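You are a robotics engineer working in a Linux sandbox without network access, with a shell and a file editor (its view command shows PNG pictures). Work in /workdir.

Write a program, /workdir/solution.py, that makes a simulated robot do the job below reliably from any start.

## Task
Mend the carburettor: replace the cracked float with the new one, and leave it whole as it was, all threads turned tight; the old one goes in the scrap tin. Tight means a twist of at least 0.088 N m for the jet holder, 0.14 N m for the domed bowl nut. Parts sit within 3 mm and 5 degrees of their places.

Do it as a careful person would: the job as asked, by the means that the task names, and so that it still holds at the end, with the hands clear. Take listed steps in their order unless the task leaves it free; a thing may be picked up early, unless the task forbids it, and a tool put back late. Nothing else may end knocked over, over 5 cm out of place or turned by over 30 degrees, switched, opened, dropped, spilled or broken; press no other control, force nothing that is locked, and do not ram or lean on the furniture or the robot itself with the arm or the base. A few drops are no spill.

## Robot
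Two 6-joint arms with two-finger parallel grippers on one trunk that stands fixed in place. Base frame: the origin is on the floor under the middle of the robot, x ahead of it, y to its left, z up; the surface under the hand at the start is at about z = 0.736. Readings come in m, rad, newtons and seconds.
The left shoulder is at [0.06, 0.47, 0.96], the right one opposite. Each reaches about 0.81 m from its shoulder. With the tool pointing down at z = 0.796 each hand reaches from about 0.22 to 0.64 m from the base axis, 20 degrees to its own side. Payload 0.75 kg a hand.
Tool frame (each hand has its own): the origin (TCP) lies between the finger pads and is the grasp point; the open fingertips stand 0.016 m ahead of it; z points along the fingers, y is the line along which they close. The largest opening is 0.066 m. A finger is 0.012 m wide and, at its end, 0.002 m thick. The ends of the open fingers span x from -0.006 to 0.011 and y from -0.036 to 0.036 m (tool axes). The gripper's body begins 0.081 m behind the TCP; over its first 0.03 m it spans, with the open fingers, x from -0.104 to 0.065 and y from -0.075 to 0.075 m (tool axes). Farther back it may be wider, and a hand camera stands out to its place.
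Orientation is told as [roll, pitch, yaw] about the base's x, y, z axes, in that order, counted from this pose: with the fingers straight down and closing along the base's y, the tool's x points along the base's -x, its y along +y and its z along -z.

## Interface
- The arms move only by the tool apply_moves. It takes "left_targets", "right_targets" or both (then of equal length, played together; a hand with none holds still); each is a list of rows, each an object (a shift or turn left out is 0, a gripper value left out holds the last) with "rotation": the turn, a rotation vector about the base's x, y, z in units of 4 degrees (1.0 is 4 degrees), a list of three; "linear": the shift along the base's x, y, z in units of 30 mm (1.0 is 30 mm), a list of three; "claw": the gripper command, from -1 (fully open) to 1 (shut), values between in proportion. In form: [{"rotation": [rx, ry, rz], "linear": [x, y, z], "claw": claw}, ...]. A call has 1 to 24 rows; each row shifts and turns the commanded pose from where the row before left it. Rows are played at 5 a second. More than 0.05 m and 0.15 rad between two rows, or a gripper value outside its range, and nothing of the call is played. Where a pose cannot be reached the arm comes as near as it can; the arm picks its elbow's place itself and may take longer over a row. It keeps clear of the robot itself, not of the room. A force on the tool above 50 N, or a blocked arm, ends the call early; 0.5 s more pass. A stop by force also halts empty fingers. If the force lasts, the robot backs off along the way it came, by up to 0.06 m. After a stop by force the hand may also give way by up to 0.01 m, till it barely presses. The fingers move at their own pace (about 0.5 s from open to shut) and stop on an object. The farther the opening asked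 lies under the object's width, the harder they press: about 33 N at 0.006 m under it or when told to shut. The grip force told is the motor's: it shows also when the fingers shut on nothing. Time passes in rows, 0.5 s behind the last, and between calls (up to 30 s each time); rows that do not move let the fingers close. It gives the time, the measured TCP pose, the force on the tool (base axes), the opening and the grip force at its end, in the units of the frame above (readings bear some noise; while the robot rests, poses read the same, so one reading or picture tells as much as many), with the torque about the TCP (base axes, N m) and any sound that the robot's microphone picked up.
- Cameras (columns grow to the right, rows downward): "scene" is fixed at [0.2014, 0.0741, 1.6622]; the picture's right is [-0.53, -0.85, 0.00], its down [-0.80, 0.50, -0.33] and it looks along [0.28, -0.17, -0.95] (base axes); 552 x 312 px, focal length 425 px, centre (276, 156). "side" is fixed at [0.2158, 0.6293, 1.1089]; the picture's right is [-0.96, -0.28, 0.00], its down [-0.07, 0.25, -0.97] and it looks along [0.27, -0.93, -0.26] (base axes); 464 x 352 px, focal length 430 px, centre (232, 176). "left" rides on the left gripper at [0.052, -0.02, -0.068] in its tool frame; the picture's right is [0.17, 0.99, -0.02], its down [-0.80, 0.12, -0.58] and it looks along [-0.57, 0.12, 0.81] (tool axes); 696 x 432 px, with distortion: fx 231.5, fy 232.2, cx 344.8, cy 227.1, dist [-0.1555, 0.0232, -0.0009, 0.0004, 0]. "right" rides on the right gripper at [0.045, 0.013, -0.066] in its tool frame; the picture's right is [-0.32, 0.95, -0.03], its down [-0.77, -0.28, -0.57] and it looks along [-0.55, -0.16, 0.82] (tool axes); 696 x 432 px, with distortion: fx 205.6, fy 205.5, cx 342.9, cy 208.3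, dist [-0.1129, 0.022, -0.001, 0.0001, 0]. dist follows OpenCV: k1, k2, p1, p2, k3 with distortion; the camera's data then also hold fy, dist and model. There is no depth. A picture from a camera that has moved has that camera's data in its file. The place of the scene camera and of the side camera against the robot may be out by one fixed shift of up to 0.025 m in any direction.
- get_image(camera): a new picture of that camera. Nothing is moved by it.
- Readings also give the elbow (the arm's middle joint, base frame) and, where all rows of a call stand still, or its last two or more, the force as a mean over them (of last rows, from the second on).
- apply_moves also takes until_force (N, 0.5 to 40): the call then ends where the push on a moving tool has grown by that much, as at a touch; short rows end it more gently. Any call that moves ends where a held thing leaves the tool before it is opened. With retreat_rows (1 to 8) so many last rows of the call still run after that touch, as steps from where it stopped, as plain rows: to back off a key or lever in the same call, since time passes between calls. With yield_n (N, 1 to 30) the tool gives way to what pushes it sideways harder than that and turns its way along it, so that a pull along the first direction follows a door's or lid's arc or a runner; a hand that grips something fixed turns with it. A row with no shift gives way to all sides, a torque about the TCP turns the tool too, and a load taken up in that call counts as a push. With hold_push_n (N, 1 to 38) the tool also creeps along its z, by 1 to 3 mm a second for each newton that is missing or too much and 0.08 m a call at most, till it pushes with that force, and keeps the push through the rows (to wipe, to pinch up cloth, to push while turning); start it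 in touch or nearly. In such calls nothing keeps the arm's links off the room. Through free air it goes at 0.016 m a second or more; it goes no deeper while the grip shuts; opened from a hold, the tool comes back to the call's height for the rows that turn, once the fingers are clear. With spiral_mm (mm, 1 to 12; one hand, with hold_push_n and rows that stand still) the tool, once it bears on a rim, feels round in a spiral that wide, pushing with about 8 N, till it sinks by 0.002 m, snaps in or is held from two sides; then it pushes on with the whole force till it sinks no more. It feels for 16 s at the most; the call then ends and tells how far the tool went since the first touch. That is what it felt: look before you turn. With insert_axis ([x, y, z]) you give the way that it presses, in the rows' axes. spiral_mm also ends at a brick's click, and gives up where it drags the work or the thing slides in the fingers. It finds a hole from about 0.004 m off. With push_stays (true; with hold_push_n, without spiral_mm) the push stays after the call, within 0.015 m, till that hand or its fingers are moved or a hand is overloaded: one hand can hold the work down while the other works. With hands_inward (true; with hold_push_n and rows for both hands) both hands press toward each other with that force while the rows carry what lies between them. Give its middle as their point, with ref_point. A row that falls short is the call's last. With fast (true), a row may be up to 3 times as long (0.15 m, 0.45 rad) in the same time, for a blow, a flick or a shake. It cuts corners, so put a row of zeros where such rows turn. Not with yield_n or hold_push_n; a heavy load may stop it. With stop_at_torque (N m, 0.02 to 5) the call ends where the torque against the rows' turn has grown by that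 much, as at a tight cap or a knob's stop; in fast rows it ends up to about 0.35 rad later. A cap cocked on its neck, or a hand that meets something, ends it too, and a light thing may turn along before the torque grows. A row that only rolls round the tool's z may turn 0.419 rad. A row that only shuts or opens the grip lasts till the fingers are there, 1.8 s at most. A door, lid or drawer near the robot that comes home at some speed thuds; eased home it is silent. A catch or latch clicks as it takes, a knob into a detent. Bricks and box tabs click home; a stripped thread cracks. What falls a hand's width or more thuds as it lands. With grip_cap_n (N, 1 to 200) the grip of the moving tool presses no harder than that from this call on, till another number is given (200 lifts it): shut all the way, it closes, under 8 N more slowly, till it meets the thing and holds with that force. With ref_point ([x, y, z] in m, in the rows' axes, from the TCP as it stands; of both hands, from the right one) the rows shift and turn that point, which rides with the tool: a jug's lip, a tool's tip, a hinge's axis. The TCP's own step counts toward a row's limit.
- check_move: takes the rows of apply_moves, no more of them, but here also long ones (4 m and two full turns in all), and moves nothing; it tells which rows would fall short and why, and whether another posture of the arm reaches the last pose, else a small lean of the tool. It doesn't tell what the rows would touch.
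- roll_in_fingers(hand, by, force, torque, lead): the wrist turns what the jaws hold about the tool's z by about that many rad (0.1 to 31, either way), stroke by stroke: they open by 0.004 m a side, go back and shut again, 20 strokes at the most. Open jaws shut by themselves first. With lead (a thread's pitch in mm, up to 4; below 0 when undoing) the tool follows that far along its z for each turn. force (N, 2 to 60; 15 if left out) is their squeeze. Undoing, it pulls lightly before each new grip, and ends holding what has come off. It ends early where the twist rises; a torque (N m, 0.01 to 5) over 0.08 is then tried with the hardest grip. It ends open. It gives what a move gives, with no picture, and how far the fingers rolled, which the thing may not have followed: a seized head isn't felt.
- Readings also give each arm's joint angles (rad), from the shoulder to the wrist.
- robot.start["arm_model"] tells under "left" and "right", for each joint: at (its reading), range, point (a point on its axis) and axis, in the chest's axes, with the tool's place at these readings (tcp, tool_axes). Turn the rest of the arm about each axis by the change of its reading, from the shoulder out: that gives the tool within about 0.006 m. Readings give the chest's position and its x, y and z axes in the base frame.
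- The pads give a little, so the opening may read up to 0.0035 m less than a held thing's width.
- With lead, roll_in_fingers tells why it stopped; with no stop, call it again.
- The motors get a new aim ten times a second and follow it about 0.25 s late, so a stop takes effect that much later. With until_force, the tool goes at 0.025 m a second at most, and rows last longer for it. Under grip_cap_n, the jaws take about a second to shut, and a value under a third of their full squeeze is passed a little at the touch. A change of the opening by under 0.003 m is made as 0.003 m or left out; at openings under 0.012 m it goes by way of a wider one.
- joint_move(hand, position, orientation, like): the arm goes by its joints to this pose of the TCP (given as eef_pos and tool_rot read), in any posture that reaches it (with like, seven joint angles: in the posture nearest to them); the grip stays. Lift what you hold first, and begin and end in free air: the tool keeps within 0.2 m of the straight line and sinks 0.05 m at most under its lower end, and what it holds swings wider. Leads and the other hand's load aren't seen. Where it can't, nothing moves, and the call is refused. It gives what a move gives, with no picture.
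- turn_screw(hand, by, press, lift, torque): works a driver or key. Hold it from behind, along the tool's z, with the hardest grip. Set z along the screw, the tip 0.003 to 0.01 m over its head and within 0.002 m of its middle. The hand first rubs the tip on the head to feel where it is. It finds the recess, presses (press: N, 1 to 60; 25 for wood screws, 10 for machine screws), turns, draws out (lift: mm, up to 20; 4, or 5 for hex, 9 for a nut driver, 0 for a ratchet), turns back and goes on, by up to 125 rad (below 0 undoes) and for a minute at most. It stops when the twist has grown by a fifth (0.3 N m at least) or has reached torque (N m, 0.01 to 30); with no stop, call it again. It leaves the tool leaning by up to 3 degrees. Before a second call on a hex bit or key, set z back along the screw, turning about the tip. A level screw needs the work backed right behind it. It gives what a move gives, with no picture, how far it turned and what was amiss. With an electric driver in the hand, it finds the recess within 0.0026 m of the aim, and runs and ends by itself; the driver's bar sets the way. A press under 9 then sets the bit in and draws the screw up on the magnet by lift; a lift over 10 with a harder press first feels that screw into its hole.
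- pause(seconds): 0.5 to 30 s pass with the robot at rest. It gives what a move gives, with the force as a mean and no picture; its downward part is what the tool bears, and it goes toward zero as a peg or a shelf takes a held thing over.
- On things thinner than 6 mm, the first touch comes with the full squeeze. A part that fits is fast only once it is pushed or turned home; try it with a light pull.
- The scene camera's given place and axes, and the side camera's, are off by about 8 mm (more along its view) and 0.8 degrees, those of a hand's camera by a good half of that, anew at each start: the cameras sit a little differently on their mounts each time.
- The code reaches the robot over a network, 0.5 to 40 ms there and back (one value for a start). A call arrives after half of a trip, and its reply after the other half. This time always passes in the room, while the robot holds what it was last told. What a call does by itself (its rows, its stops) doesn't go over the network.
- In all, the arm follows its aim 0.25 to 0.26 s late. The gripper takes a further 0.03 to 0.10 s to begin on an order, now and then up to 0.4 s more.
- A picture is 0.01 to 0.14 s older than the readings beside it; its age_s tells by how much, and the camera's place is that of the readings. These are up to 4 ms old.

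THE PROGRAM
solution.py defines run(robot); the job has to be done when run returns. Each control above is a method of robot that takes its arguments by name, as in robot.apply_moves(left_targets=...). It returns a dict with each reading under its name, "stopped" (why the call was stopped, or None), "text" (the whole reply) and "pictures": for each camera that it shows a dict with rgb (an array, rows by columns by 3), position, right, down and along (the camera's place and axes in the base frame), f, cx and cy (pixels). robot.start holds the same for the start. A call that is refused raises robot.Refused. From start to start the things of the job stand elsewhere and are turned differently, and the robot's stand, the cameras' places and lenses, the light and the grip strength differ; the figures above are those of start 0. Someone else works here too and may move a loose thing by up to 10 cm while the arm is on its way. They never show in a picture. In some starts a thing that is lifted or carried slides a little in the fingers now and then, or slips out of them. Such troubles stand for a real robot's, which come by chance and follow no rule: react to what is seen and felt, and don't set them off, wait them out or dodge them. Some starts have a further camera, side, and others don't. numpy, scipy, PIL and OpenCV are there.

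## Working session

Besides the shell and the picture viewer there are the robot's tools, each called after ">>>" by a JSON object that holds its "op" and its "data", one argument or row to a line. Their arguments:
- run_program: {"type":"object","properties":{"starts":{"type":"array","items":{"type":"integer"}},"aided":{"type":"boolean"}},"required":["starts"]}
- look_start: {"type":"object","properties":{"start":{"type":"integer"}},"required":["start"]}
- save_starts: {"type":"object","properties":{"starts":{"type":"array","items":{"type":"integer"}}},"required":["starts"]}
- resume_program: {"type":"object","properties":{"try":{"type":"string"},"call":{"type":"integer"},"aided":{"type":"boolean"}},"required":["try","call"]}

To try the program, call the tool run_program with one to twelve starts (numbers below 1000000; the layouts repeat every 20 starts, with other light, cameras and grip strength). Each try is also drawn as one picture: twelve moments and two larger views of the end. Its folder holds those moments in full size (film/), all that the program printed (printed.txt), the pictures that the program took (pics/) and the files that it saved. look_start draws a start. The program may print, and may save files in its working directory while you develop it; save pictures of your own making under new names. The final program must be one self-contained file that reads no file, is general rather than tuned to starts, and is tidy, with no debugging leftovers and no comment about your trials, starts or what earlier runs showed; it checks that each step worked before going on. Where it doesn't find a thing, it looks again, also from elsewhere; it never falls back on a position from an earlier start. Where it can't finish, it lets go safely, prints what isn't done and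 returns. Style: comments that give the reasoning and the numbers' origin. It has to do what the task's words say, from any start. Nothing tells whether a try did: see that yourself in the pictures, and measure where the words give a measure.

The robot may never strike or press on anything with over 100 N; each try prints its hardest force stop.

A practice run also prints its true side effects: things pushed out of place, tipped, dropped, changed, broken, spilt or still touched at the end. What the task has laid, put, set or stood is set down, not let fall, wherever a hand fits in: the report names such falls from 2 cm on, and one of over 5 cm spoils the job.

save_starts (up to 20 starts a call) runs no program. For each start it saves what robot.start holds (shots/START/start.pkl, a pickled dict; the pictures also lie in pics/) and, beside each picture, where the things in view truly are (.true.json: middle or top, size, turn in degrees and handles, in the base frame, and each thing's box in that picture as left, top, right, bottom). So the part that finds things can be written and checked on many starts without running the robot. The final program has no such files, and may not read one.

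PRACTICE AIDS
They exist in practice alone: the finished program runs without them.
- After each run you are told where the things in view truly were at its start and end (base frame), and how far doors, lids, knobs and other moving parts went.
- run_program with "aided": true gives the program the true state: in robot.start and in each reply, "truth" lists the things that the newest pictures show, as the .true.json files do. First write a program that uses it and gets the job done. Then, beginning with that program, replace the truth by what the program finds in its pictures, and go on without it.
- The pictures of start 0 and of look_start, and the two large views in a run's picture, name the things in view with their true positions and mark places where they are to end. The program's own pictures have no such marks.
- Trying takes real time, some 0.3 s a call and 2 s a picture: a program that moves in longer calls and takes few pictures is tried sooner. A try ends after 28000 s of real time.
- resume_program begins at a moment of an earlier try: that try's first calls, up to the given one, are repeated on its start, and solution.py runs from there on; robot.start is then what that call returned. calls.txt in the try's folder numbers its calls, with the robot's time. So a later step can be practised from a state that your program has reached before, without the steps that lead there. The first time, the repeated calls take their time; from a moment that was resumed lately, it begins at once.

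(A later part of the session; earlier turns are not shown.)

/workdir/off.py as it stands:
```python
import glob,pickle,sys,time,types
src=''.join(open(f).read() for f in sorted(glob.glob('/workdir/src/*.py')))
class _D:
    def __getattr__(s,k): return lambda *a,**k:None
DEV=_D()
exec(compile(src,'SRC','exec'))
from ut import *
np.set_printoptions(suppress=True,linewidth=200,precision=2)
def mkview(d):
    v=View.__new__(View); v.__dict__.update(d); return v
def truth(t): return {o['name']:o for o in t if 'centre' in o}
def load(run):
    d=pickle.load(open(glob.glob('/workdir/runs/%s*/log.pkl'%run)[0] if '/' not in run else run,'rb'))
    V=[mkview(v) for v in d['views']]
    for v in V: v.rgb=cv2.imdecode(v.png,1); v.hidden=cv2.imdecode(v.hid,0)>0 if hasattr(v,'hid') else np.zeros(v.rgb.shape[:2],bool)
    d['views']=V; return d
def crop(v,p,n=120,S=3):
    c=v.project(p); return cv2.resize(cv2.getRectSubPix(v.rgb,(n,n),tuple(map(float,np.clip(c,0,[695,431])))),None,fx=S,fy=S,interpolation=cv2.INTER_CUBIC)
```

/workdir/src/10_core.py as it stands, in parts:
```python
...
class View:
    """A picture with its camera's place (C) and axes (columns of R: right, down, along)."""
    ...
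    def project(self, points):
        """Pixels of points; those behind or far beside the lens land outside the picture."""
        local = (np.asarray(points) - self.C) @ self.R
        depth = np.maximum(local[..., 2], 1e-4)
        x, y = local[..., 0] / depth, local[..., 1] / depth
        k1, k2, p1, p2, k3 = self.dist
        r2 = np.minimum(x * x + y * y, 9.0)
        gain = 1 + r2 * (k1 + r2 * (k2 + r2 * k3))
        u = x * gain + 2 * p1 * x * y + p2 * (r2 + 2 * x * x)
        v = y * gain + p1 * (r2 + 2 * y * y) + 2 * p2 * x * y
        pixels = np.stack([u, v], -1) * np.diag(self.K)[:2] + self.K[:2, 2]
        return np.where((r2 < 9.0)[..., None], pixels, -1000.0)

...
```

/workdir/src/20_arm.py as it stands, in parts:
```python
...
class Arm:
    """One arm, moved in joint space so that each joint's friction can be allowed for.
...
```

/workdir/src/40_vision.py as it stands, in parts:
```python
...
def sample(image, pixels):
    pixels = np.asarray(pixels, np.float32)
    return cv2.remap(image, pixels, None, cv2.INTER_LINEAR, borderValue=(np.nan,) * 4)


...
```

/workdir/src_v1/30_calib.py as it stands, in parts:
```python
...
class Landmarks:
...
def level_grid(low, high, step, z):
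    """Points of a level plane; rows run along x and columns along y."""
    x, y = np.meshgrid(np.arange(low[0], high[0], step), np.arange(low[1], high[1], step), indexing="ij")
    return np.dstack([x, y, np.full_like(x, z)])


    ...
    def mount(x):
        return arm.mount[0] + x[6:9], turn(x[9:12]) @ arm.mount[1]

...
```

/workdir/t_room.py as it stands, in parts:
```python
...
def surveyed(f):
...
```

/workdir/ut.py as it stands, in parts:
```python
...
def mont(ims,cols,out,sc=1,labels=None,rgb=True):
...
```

View /workdir/pics/a.png

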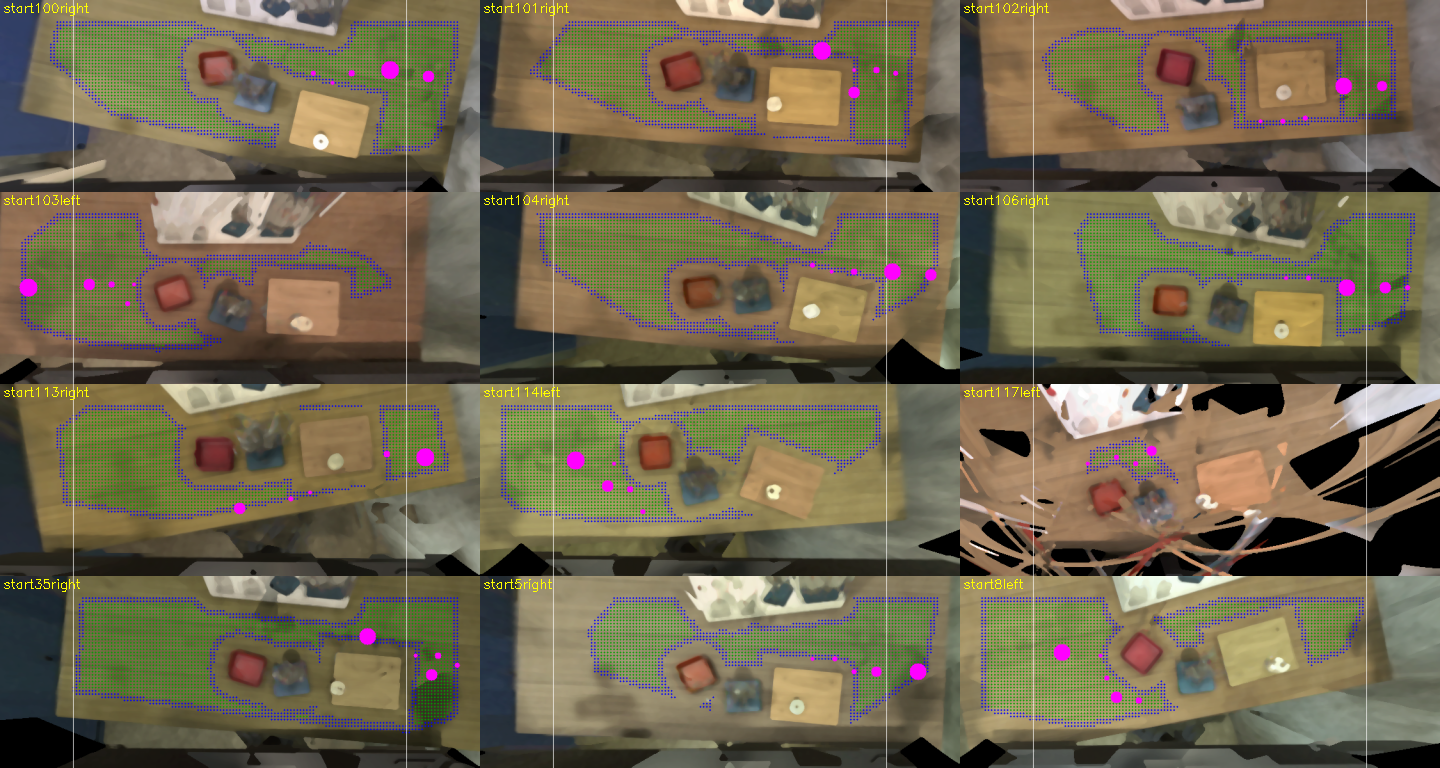

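```bash
cd /workdir && python3 - <<'E'
from off import *
ims=[];lab=[]
for f in sorted(glob.glob('runs/020_*/log.pkl')):
    d=load(f); K=[k for k in d['calls'][:30] if 'p' in k]
    print(f[9:-8],K[0]['p'],K[0]['f'],K[0]['m'][2],(K[0]['lead']*1e3).round(),'standby',K[13]['p'],K[13]['f'],[v.dist[:2].round(3).tolist() for v in (d['views'][0],d['views'][14])])
    if f[14:-8] in('103','114','117','8'): ims.append(d['views'][0].rgb); lab.append(f[9:-8])
mont(ims,2,'pics/a.png',labels=lab)
for i in range(20):
    st=pickle.load(open('shots/%d/start.pkl'%i,'rb'))
    for s in('left','right'):
        v=View(st['pictures'][s]); r=np.linspace(0,3,301); k1,k2=v.dist[:2]; g=r*(1+k1*r*r+k2*r**4); dg=np.diff(g)/.01
        if dg.min()<.2: print(i,s,v.dist[:2]*100,'min slope %.2f at r %.2f g %.2f corner %.2f'%(dg.min(),r[dg.argmin()],g[dg.argmin()],np.hypot(348,216)/v.K[0,0]))
E
sed -n 1,200p src/30_calib.py
```

```text
start100 [ 0.3  -0.5   0.99] [3.9 0.3 2. ] -0.01 [ -6. 301. 100.] standby [ 0.33 -0.    0.96] [-1.3 -2.2  0.6] [[-0.125, 0.043], [-0.151, 0.044]]
start101 [ 0.3  -0.5   0.99] [ 3.8 -0.4  1.3] 0.01 [ 17. 342.  53.] standby [ 0.33 -0.    0.95] [3.  5.  1.4] [[-0.087, 0.015], [-0.135, 0.031]]
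start102 [ 0.3  -0.5   0.98] [ 5.1 -0.7  0.6] -0.02 [ 16. 339.  56.] standby [ 0.33 -0.    0.95] [3.6 5.9 1.3] [[-0.1, 0.021], [-0.104, 0.022]]
start103 [ 0.3  -0.5   0.99] [4.8 0.  2.1] -0.01 [ 32. 377.  13.] standby [ 0.33 -0.    0.96] [3.4 4.8 0.9] [[-0.136, 0.021], [-0.139, 0.022]]
start104 [ 0.3  -0.5   0.99] [3.5 0.4 1.8] -0.02 [  5. 316. 100.] standby [ 0.33 -0.    0.96] [1.5 3.6 1.2] [[-0.157, 0.058], [-0.122, 0.033]]
start106 [ 0.3  -0.5   0.99] [ 3.6 -1.2  1.9] -0.01 [-23. 279. 138.] standby [ 0.33 -0.    0.95] [4.4 6.4 1.1] [[-0.127, 0.031], [-0.144, 0.015]]
start113 [ 0.3  -0.5   0.99] [ 3.8 -0.3  1.2] -0.04 [ 58. 282.  56.] standby [ 0.33 -0.    0.96] [2.3 4.9 1.1] [[-0.122, 0.023], [-0.133, 0.037]]
start114 [ 0.3  -0.5   0.99] [ 4.4 -0.3  1.4] 0.01 [-21. 424.  91.] standby [ 0.33 -0.    0.95] [2.1 4.  0.2] [[-0.122, 0.028], [-0.124, 0.053]]
start117 [ 0.3  -0.5   0.98] [ 3.9 -0.7  1.7] -0.01 [94. 28. 37.] standby [ 0.33 -0.    0.96] [1.9 2.6 1.5] [[-0.084, 0.009], [-0.126, -0.008]]
start35 [ 0.3  -0.5   0.99] [3.8 0.3 1.8] -0.03 [119.  82.  61.] standby [ 0.33 -0.    0.96] [0.2 1.5 0.6] [[-0.114, 0.043], [-0.132, 0.033]]
start5 [ 0.3  -0.5   0.99] [ 2.8 -0.4  1.7] 0.0 [ 35. 247.  80.] standby [ 0.33 -0.    0.95] [2.1 4.3 1.2] [[-0.116, 0.034], [-0.15, 0.041]]
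start8 [ 0.3  -0.5   0.99] [ 4.2 -0.2  2.4] -0.03 [ 38. 398.  24.] standby [ 0.33 -0.    0.95] [4.3 6.4 0.9] [[-0.126, 0.031], [-0.138, 0.035]]

# ---------------------------------------------------------------- self-calibration

def feature_tracks(views):
    """View number, point number and undistorted place of SIFT points that three or more views agree on."""
    sift = cv2.SIFT_create(1500, contrastThreshold=0.006, edgeThreshold=12, enable_precise_upscale=True)
    places, looks = [], []
    for view in views:
        grey = cv2.cvtColor(view.rgb, cv2.COLOR_RGB2GRAY)
        keys, descriptors = sift.detectAndCompute(grey, (~view.hidden).astype(np.uint8))
        places.append(view.undistort([key.pt for key in keys]))
        looks.append(np.sqrt(descriptors / descriptors.sum(1, keepdims=True)))
    first = np.cumsum([0] + [len(flat) for flat in places])
    links = []
    for i, j in itertools.combinations(range(len(views)), 2):
        gap = 1 - looks[i] @ looks[j].T
        nearest = np.partition(gap, 1, axis=1)
        a = np.flatnonzero(nearest[:, 0] < 0.62 * nearest[:, 1])      # Lowe's ratio, squared
        b = gap[a].argmin(1)
        if len(a) >= 20:
            _, fits = cv2.findEssentialMat(places[i][a], places[j][b], np.eye(3), cv2.RANSAC, 0.99, 0.004)
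            if fits is not None and fits.sum() >= 16:
                links += zip(first[i] + a[fits[:, 0] > 0], first[j] + b[fits[:, 0] > 0])
    if len(links) < 200:
        raise Trouble("the hand camera shows too little detail to calibrate the arm")
    graph = coo_matrix((np.ones(len(links)), tuple(np.array(links).T)), shape=(first[-1],) * 2)
    track = connected_components(graph, directed=False)[1]
    seen_in = np.repeat(np.arange(len(views)), np.diff(first))
    counts = np.zeros((track.max() + 1, len(views)))
    np.add.at(counts, (track, seen_in), 1)
    keep = ((counts.sum(1) >= 3) & (counts.max(1) == 1))[track]
    return seen_in[keep], np.unique(track[keep], return_inverse=True)[1], np.vstack(places)[keep]


def meet(origins, rays, groups):
    """For each group of rays, the point nearest to all of them."""
    across = np.eye(3) - rays[:, :, None] * rays[:, None, :]
    A, b = np.zeros((groups.max() + 1, 3, 3)) + 1e-9 * np.eye(3), np.zeros((groups.max() + 1, 3, 1))
    np.add.at(A, groups, across)
    np.add.at(b, groups, across @ origins[:, :, None])
    return np.linalg.solve(A, b)[:, :, 0]


class Landmarks:
    """Feature points seen in several views, and what they say about the cameras' poses."""

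    def __init__(self, views):
        self.views = views
        cam, point, flat = feature_tracks(views)
        C, R = np.array([v.C for v in views])[cam], np.array([v.R for v in views])[cam]
        rays = unit(np.einsum("nij,nj->ni", R, np.c_[flat, np.ones(len(flat))]))
        sight = meet(C, rays, point)[point] - C
        # Keep points 0.12 to 0.9 m away whose rays meet within the 6 degrees that the readings may be off.
        odd = (np.sum(unit(sight) * rays, 1) < np.cos(0.1)) | (norm(sight) < 0.12) | (norm(sight) > 0.9)
        keep = np.bincount(point, odd)[point] == 0
        self.cam, self.flat = cam[keep], flat[keep]
        self.point = np.unique(point[keep], return_inverse=True)[1]
        self.X = meet(C[keep], rays[keep], self.point)

    def equations(self, tolerance):
        """Normal equations in each camera's shift and turn, the points eliminated (Schur complement)."""
        views, cam, point, n = self.views, self.cam, self.point, len(self.views)
        C, R = np.array([v.C for v in views])[cam], np.array([v.R for v in views])[cam]
        to_pixels = views[0].K[0, 0] / (1 + 0.25 * np.sum(self.flat ** 2, 1))     # the lens shrinks the rim
        for _ in range(3):                                  # the points follow the cameras first
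            sight = self.X[point] - C
            local = np.einsum("nji,nj->ni", R, sight)
            seen = local[:, :2] / local[:, 2:]
            miss = (seen - self.flat) * to_pixels[:, None]
            weight = 1 / 0.3 / np.hypot(1, norm(miss) / tolerance)                # SIFT is good to 0.3 px
            lens = np.dstack([np.tile(np.eye(2), (len(cam), 1, 1)), -seen])
            JX = lens @ R.transpose(0, 2, 1) * (weight * to_pixels / local[:, 2])[:, None, None]
            JC = np.dstack([-JX, np.cross(JX, sight[:, None])])
            r = (miss * weight[:, None])[:, :, None]
            U, gC = np.zeros((n, 6, 6)), np.zeros((n, 6, 1))
            V, gX = np.zeros((len(self.X), 3, 3)) + 100 * np.eye(3), np.zeros((len(self.X), 3, 1))
            for total, index, A, B in ((U, cam, JC, JC), (gC, cam, JC, r), (V, point, JX, JX), (gX, point, JX, r)):
                np.add.at(total, index, A.transpose(0, 2, 1) @ B)
            self.X = self.X - np.linalg.solve(V, gX)[:, :, 0]
        self.miss = np.median(norm(miss))
        W = np.zeros((len(self.X), n, 6, 3))
        W[point, cam] = JC.transpose(0, 2, 1) @ JX
        W = W.reshape(len(self.X), 6 * n, 3)
        WV = W @ np.linalg.inv(V)
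        return block_diag(*U) - np.tensordot(WV, W, ([0, 2], [0, 2])), gC.ravel() - (WV @ gX).sum(0)[:, 0]


def level_grid(low, high, step, z):
    """Points of a level plane; rows run along x and columns along y."""
    x, y = np.meshgrid(np.arange(low[0], high[0], step), np.arange(low[1], high[1], step), indexing="ij")
    return np.dstack([x, y, np.full_like(x, z)])


def blur(image, sigma):
    return cv2.GaussianBlur(np.asarray(image, np.float32), (0, 0), sigma)


def grain(views, grid):
    """Each view's wood grain laid onto a level grid, the others' mean, and how well the two agree locally."""
    def near(image):
        return cv2.blur(image, (17, 17))

    layers = []
    for view in views:
        pixels = view.project(grid).astype(np.float32)
        shade = np.log(cv2.remap(cv2.cvtColor(view.rgb, cv2.COLOR_RGB2GRAY), pixels, None, cv2.INTER_LINEAR) + 5.0)
        free = cv2.erode(cv2.remap((~view.hidden).astype(np.uint8), pixels, None, cv2.INTER_NEAREST), np.ones((9, 9)))
        fine = (blur(shade, 0.8) - blur(shade, 2.2)) * free          # leaves out the arm's soft shadows
        layers.append(fine / np.sqrt(near(fine * fine) + 1e-6))
    layers = np.array(layers)
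    others = (layers.sum(0) - layers) / np.maximum((layers != 0).sum(0) - 1, 1).astype(np.float32)
    agreement = [near(a * b) / np.sqrt(near(a * a) * near(b * b) + 0.01) * (a != 0) for a, b in zip(layers, others)]
    return layers, others, np.array(agreement)


def grain_equations(views, grid):
    """Normal equations in each camera's shift and turn that bring the table's grain to match."""
    layers, others, agreement = grain(views, grid)
    weights = np.clip((agreement - 0.45) / 0.35, 0, 1) / 5          # about 5 cells share one sample of noise
    used = (weights > 0).sum(0) >= 2
    weights, residuals, J = weights[:, used], layers[:, used], []
    residuals = residuals - (weights * residuals).sum(0) / weights.sum(0)
    for view, other in zip(views, others):
        sight = grid[used] - view.C
        slope = np.dstack(np.gradient(other, grid[1, 0, 0] - grid[0, 0, 0]))[used]
        push = np.c_[slope, -np.sum(slope * sight[:, :2], 1) / sight[:, 2]]
        J.append(-np.c_[push, np.cross(sight, push)])
    weighted = [j * w[:, None] for j, w in zip(J, weights)]
    shared = np.hstack(weighted) / np.sqrt(weights.sum(0))[:, None]
    H = block_diag(*[a.T @ j for a, j in zip(weighted, J)]) - shared.T @ shared
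    return H, np.concatenate([r @ a for a, r in zip(weighted, residuals)])


def calibrate(arm, views):
    """Find the joints' zero offsets, the camera's mount and the table's height from one hand's views.

    The unknowns x are 6 offsets, the mount's shift and turn, the table's height and, for each view,
    a small shift and turn that stand for the readings' noise. Their spreads follow the robot's data.
    Feature points (mostly on the leaflet) tie the views together; the level table gives the vertical.
    """
    n = len(views)
    # The gripper rides with the camera: besides the fingers, it is what stays dark in most views.
    brightness = np.percentile([view.rgb.max(2) for view in views], 60, axis=0)
    gripper = ndimage.binary_dilation(views[0].hidden | (brightness < 0.5 * np.percentile(brightness, 75)), iterations=5)
    for view in views:
        view.hidden = gripper
    spread = np.r_[0.003, 0.02, 0.02, [0.06] * 3, [0.006] * 6, 10, ([2e-4] * 3 + [8e-4] * 3) * n]
    x = np.zeros(len(spread))
    places = np.array([view.C[:2] for view in views])
    corners = places.min(0) - [0.02, 0.15], places.max(0) + [0.28, 0.15]

    def mount(x):
        return arm.mount[0] + x[6:9], turn(x[9:12]) @ arm.mount[1]

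    def cameras(x):
        place, axes = mount(x)
        poses = [(*arm.kin.pose(view.motors + x[:6]), e) for view, e in zip(views, x[13:].reshape(n, 6))]
        return (np.array([p + R @ place + e[:3] for p, R, e in poses]),
                np.array([turn(e[3:]) @ R @ axes for p, R, e in poses]))

    def match(z):
        return np.maximum(grain(views, level_grid(*corners, 0.003, z))[2] - 0.4, 0).sum()

    landmarks = Landmarks(views)
    for sweep in range(26):
        C, R = cameras(x)
        for view, place, axes in zip(views, C, R):
            view.C, view.R = place, axes
        M = np.c_[np.zeros((6 * n, 13)), np.eye(6 * n)]         # how the cameras move with x
        for k in range(12):
            C2, R2 = cameras(x + 1e-5 * (np.arange(len(x)) == k))
            M[:, k] = np.c_[C2 - C, Rotation.from_matrix(R2 @ R.transpose(0, 2, 1)).as_rotvec()].ravel() / 1e-5
        H, g = landmarks.equations(max(0.4, 8 * 0.7 ** sweep))  # the tolerance for outliers narrows
        H, g = M.T @ H @ M + np.diag(spread ** -2.0), g @ M + x / spread ** 2
        if sweep == 12:
            x[12] = max(TABLE_ABOUT + np.arange(-0.036, 0.041, 0.004), key=match)
        if sweep >= 12:
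            M[2::6, 12] = -1                                    # a higher table is the same as lower cameras
            H_table, g_table = grain_equations(views, level_grid(*corners, 0.002, x[12]))
            H, g = H + M.T @ H_table @ M, g + g_table @ M
        x = x - np.linalg.solve(H, g)
        DEV.sweep(sweep, x, H)  #dev
    DEV.calibrated(arm, x, landmarks, H)  #dev
    if landmarks.miss > 0.8:
        raise Trouble("the calibration of the %s arm does not fit its pictures" % arm.side)
    arm.offsets, arm.mount, arm.table = x[:6], mount(x), x[12]
    arm.take(arm.reply)
```

View /workdir/pics/a.png

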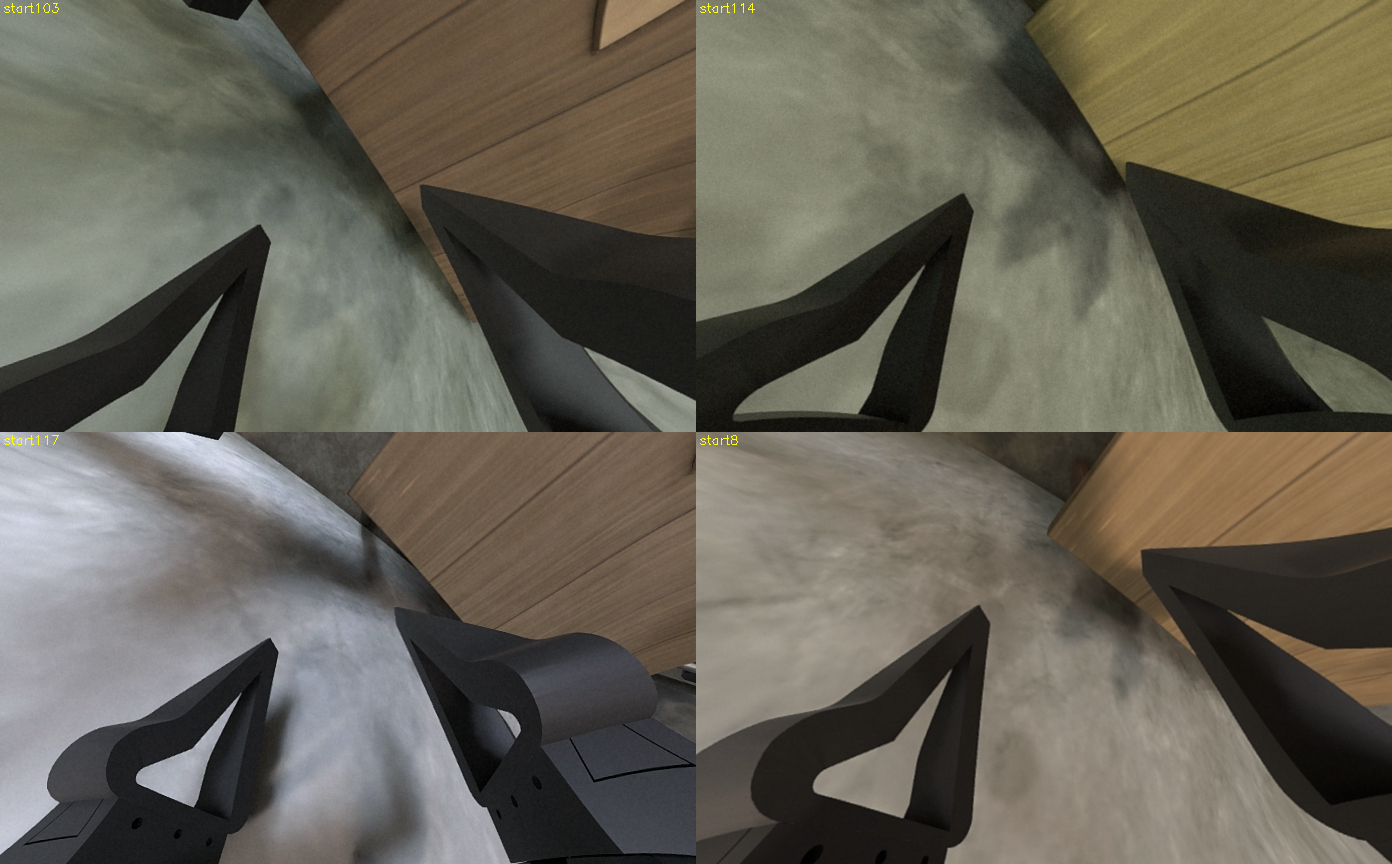

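```bash
cd /workdir && python3 - <<'E'
from off import *
ims=[];lab=[]
for r in '103 114 117 8 5'.split():
    d=load('020_start'+r); K=[k for k in d['calls'][:30] if 'p' in k and k['side']=='right']
    print(r,[(k['p'].round(3).tolist(),k['f'].tolist(),k['m'][2]) for k in K[1:3]])
    V=d['views'][:13]
    tb=float([l for l in open('runs/020_start%s/notes.txt'%r) if ' main ' in l][0].split(']')[0].split()[-1])/1e3
    g=level_grid((0.0,-0.9),(0.7,0.1),.002,tb)
    im=np.nanmedian([sample(np.where(v.hidden[...,None],np.float32(np.nan),v.rgb),v.project(g)) for v in V[:5]],axis=0); im=np.nan_to_num(im)
    for y in(-.5,-.6,-.7): im[::3,int((y+.9)/.002)]=255
    ims.append(im[::-1,::-1]); lab.append(r)
st=pickle.load(open('shots/17/start.pkl','rb'))
for c in ('side','right'):
    if c in st['pictures']: ims.append(st['pictures'][c]['rgb'][:350,:500]); lab.append(c)
mont(ims[:6],3,'pics/a.png',labels=lab)
E
```

```text
103 [([0.339, -0.561, 0.948], [-0.3, 0.5, 1.7], np.float64(-0.02)), ([0.359, -0.416, 0.948], [-4.2, -0.7, -0.9], np.float64(0.03))]
114 [([0.336, -0.559, 0.946], [1.0, 0.0, 2.2], np.float64(-0.01)), ([0.363, -0.419, 0.952], [-3.1, -0.9, -0.8], np.float64(-0.04))]
117 [([0.337, -0.559, 0.95], [0.2, 0.2, 2.1], np.float64(-0.01)), ([0.36, -0.419, 0.948], [-4.3, -0.8, -2.2], np.float64(0.0))]
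8 [([0.34, -0.559, 0.949], [0.1, 0.0, 2.5], np.float64(0.0)), ([0.359, -0.422, 0.948], [-4.0, -0.7, -0.4], np.float64(0.01))]
5 [([0.339, -0.56, 0.948], [1.1, 0.0, 1.5], np.float64(-0.02)), ([0.362, -0.419, 0.948], [-4.1, -0.3, -0.2], np.float64(-0.01))]<stdin>:9: RuntimeWarning: All-NaN slice encountered
```

View /workdir/pics/a.png

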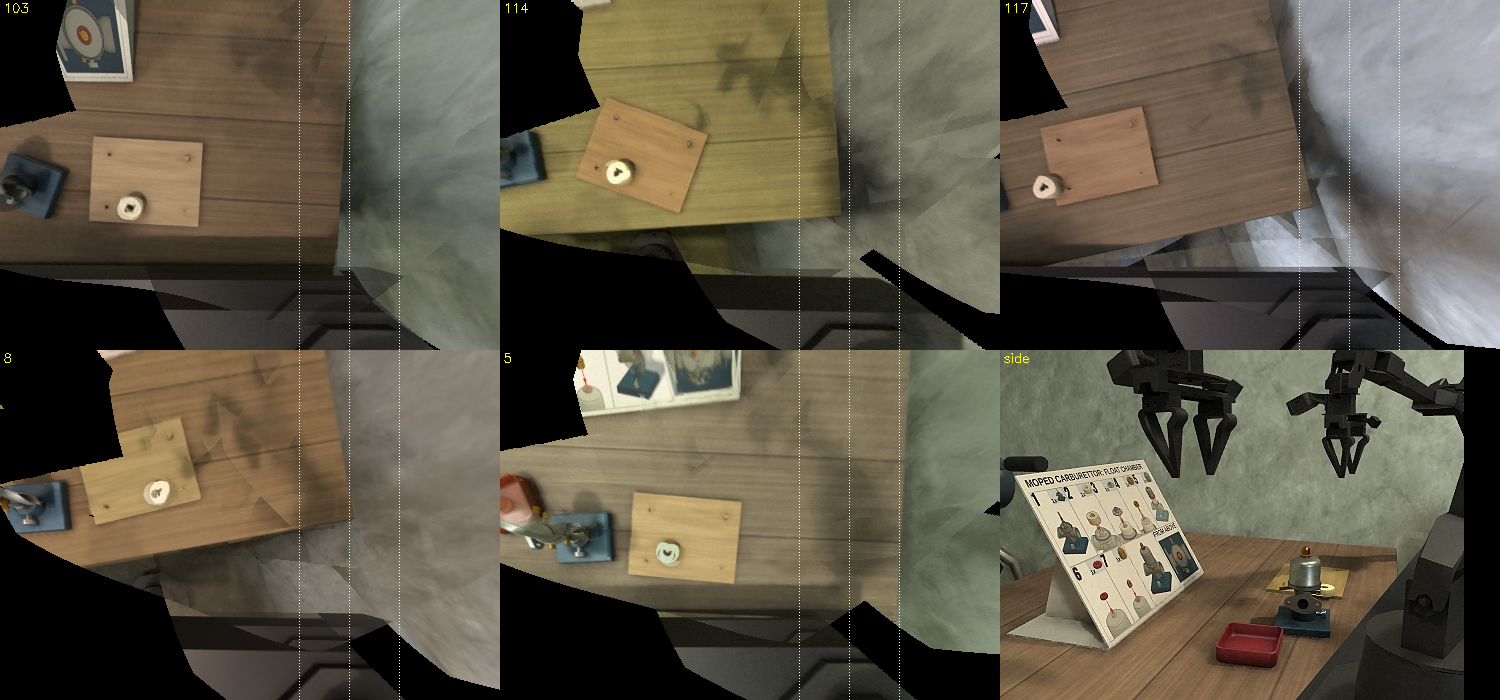

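View /workdir/start0/pics/000_side.png

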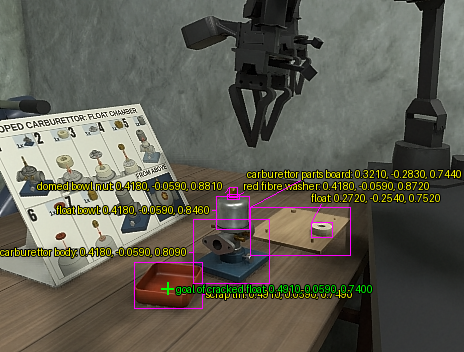

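```bash
cd /workdir && python3 - <<'E'
from off import *
for r in '021_start8 021_start35 021_start114 021_start5 021_start117'.split():
    d=pickle.load(open('runs/%s/log.pkl'%r,'rb'))['data']; ks=[k for k in d if k.startswith('cp')]
    for k in (ks[0],ks[1],ks[-1]): print(r,k,[ (a['sag'][1:3]*1e3).round().tolist() for a,o in d[k]['arms']])
E
cp -r src src_v2 && python3 - <<'E'
import re
def sub(f,a,b,n=1):
    s=open('/workdir/src/'+f).read(); assert s.count(a)==n,(a,s.count(a)); open('/workdir/src/'+f,'w').write(s.replace(a,b))
sub('10_core.py','''        r2 = np.minimum(x * x + y * y, 9.0)
''','''        # Past the angle where it stops growing, the lens polynomial would fold points back into the picture.
        trial = np.linspace(0, 9, 91)
        widest = trial[1 + trial * (3 * k1 + trial * (5 * k2 + trial * 7 * k3)) < 0.1].min(initial=9.0)
        r2 = np.minimum(x * x + y * y, widest)
''')
sub('10_core.py','(r2 < 9.0)','(r2 < widest)')
E
python3 - <<'E'
import os; os.chdir('/workdir')
from t_room import *
job=surveyed('runs/020_start117/log.pkl'); P=job.P
g=np.exp(P.colour[...,0]); rgb=np.dstack([g*np.exp(P.colour[...,1]/2.5),g,g*np.exp(P.colour[...,2]/2.5)])-12
im=np.ascontiguousarray(np.clip(rgb,0,255).astype(np.uint8))
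for s,r in zip(job.spots,job.room0):
    if r>0.039: cv2.circle(im,(int((s[1]+.75)/.002),int((s[0]-.1)/.002)),1,(0,255,0) if r>.058 else (0,0,255),-1)
v=job.V['left'][5]; a=v.rgb.copy()
for p in v.project(level_grid((.1,-.7),(.8,.8),.05,job.table).reshape(-1,3)): cv2.circle(a,tuple(map(int,p)),1,(255,255,0),-1)
mont([im[::-1,::-1],a,job.V['left'][9].rgb],2,'pics/a.png')
E
```

```text
021_start8 cp0 [[0.0, 0.0], [0.0, -7.0]]
021_start8 cp1 [[0.0, 0.0], [-22.0, -9.0]]
021_start8 cp11 [[-21.0, -5.0], [-22.0, -4.0]]
021_start35 cp0 [[0.0, -10.0], [0.0, 0.0]]
021_start35 cp1 [[-18.0, -10.0], [0.0, 0.0]]
021_start35 cp11 [[-22.0, -6.0], [0.0, 0.0]]
021_start114 cp0 [[0.0, 0.0], [0.0, -7.0]]
021_start114 cp1 [[0.0, 0.0], [-24.0, -4.0]]
021_start114 cp11 [[-23.0, -3.0], [-23.0, -5.0]]
021_start5 cp0 [[0.0, -5.0], [0.0, 0.0]]
021_start5 cp1 [[-22.0, -5.0], [0.0, 0.0]]
021_start5 cp2 [[-19.0, -4.0], [0.0, 0.0]]
021_start117 cp0 [[0.0, 0.0], [-16.0, -6.0]]
021_start117 cp1 [[0.0, 0.0], [-23.0, -1.0]]
021_start117 cp2 [[0.0, 0.0], [-19.0, -4.0]]
```

View /workdir/pics/a.png

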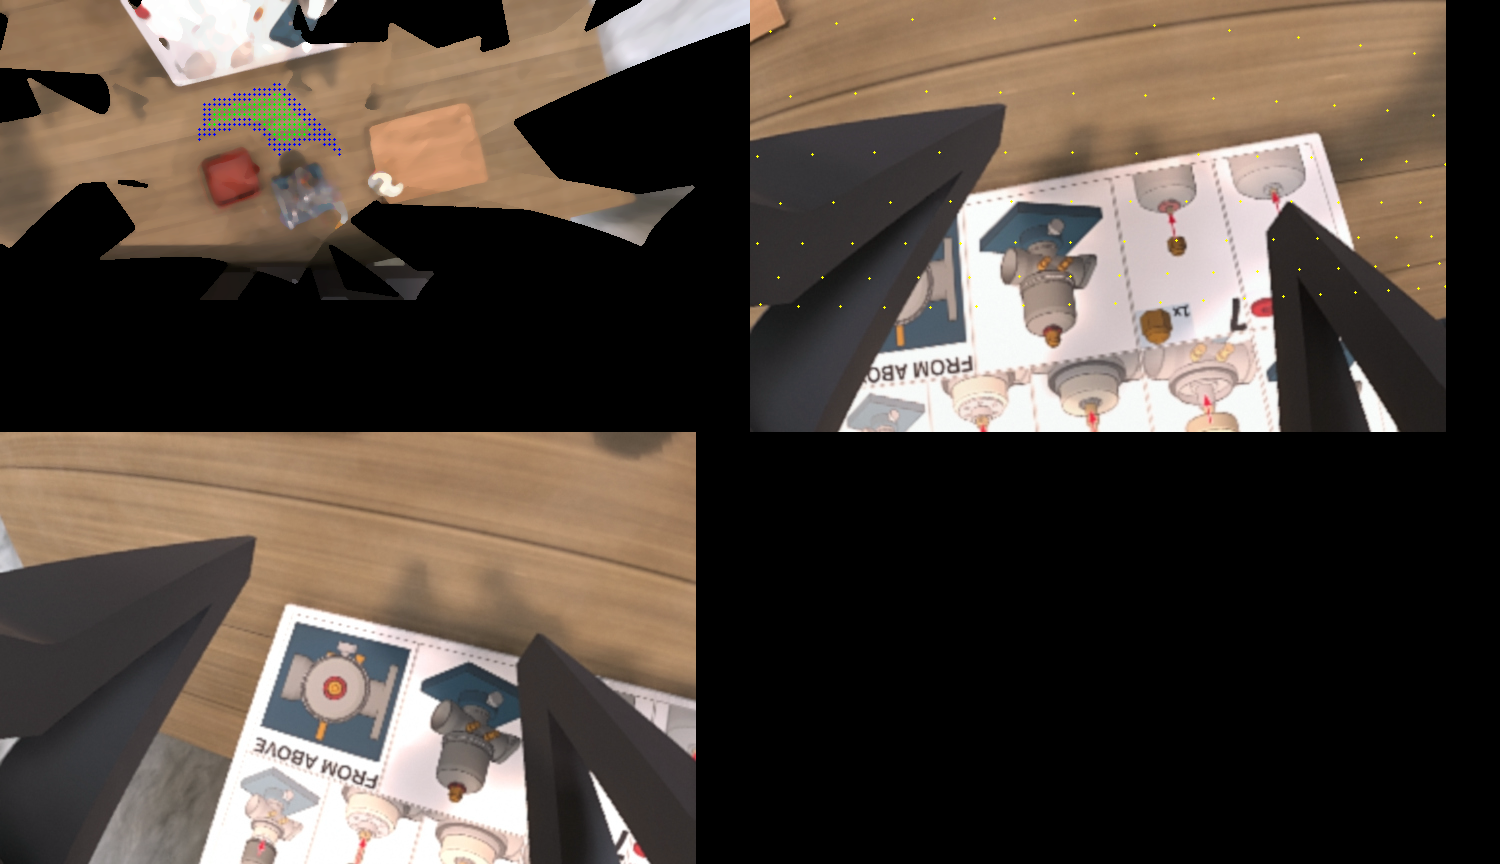

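```bash
cd /workdir && cat > t_cam.py <<'E'
from off import *
S={}
for f in glob.glob('shots/*/start.pkl'): S[int(f.split('/')[1])]=pickle.load(open(f,'rb'))
for f in glob.glob('runs/020_*/log.pkl'): S[int(f[14:-8])]=pickle.load(open(f,'rb'))['data']['start']
rows=[]
for i in sorted(S):
    for s in('right','left'):
        a=Arm(types.SimpleNamespace(start=S[i]),s); v=View(S[i]['pictures'][s]); h,w=v.rgb.shape[:2]
        px=v.project(a.tcp+a.R[:,2]*.2); 
        rows.append([i,s=='left',v.K[0,0],w,h,*a.mount[0]*1e3,np.degrees(np.arcsin(-a.mount[1][0,2])),np.degrees(np.arcsin(a.mount[1][1,2])),*px])
rows=np.array(rows); print(len(rows)); print(np.percentile(rows,[0,5,25,50,75,95,100],axis=0).round(0)); print(rows[rows[:,2]>270].round(0))
E
python3 t_cam.py
```

```text
60
[[  0.   0. 187. 696. 432.  43. -21. -71.  31. -13. 320.  13.]
 [  1.   0. 202. 696. 432.  44. -18. -70.  31. -12. 330.  77.]
 [  7.   0. 215. 696. 432.  47. -13. -68.  33.  -9. 340.  95.]
 [ 14.   0. 224. 696. 432.  50.  -0. -67.  36.  -0. 351. 108.]
 [101.   1. 240. 696. 432.  51.  15. -65.  38.   8. 361. 124.]
 [114.   1. 258. 696. 432.  55.  20. -64.  39.  10. 377. 131.]
 [117.   1. 433. 696. 432.  56.  22. -64.  40.  12. 410. 142.]]
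[[117.   1. 433. 696. 432.  51. -17. -71.  37.   7. 410.  13.]]
```

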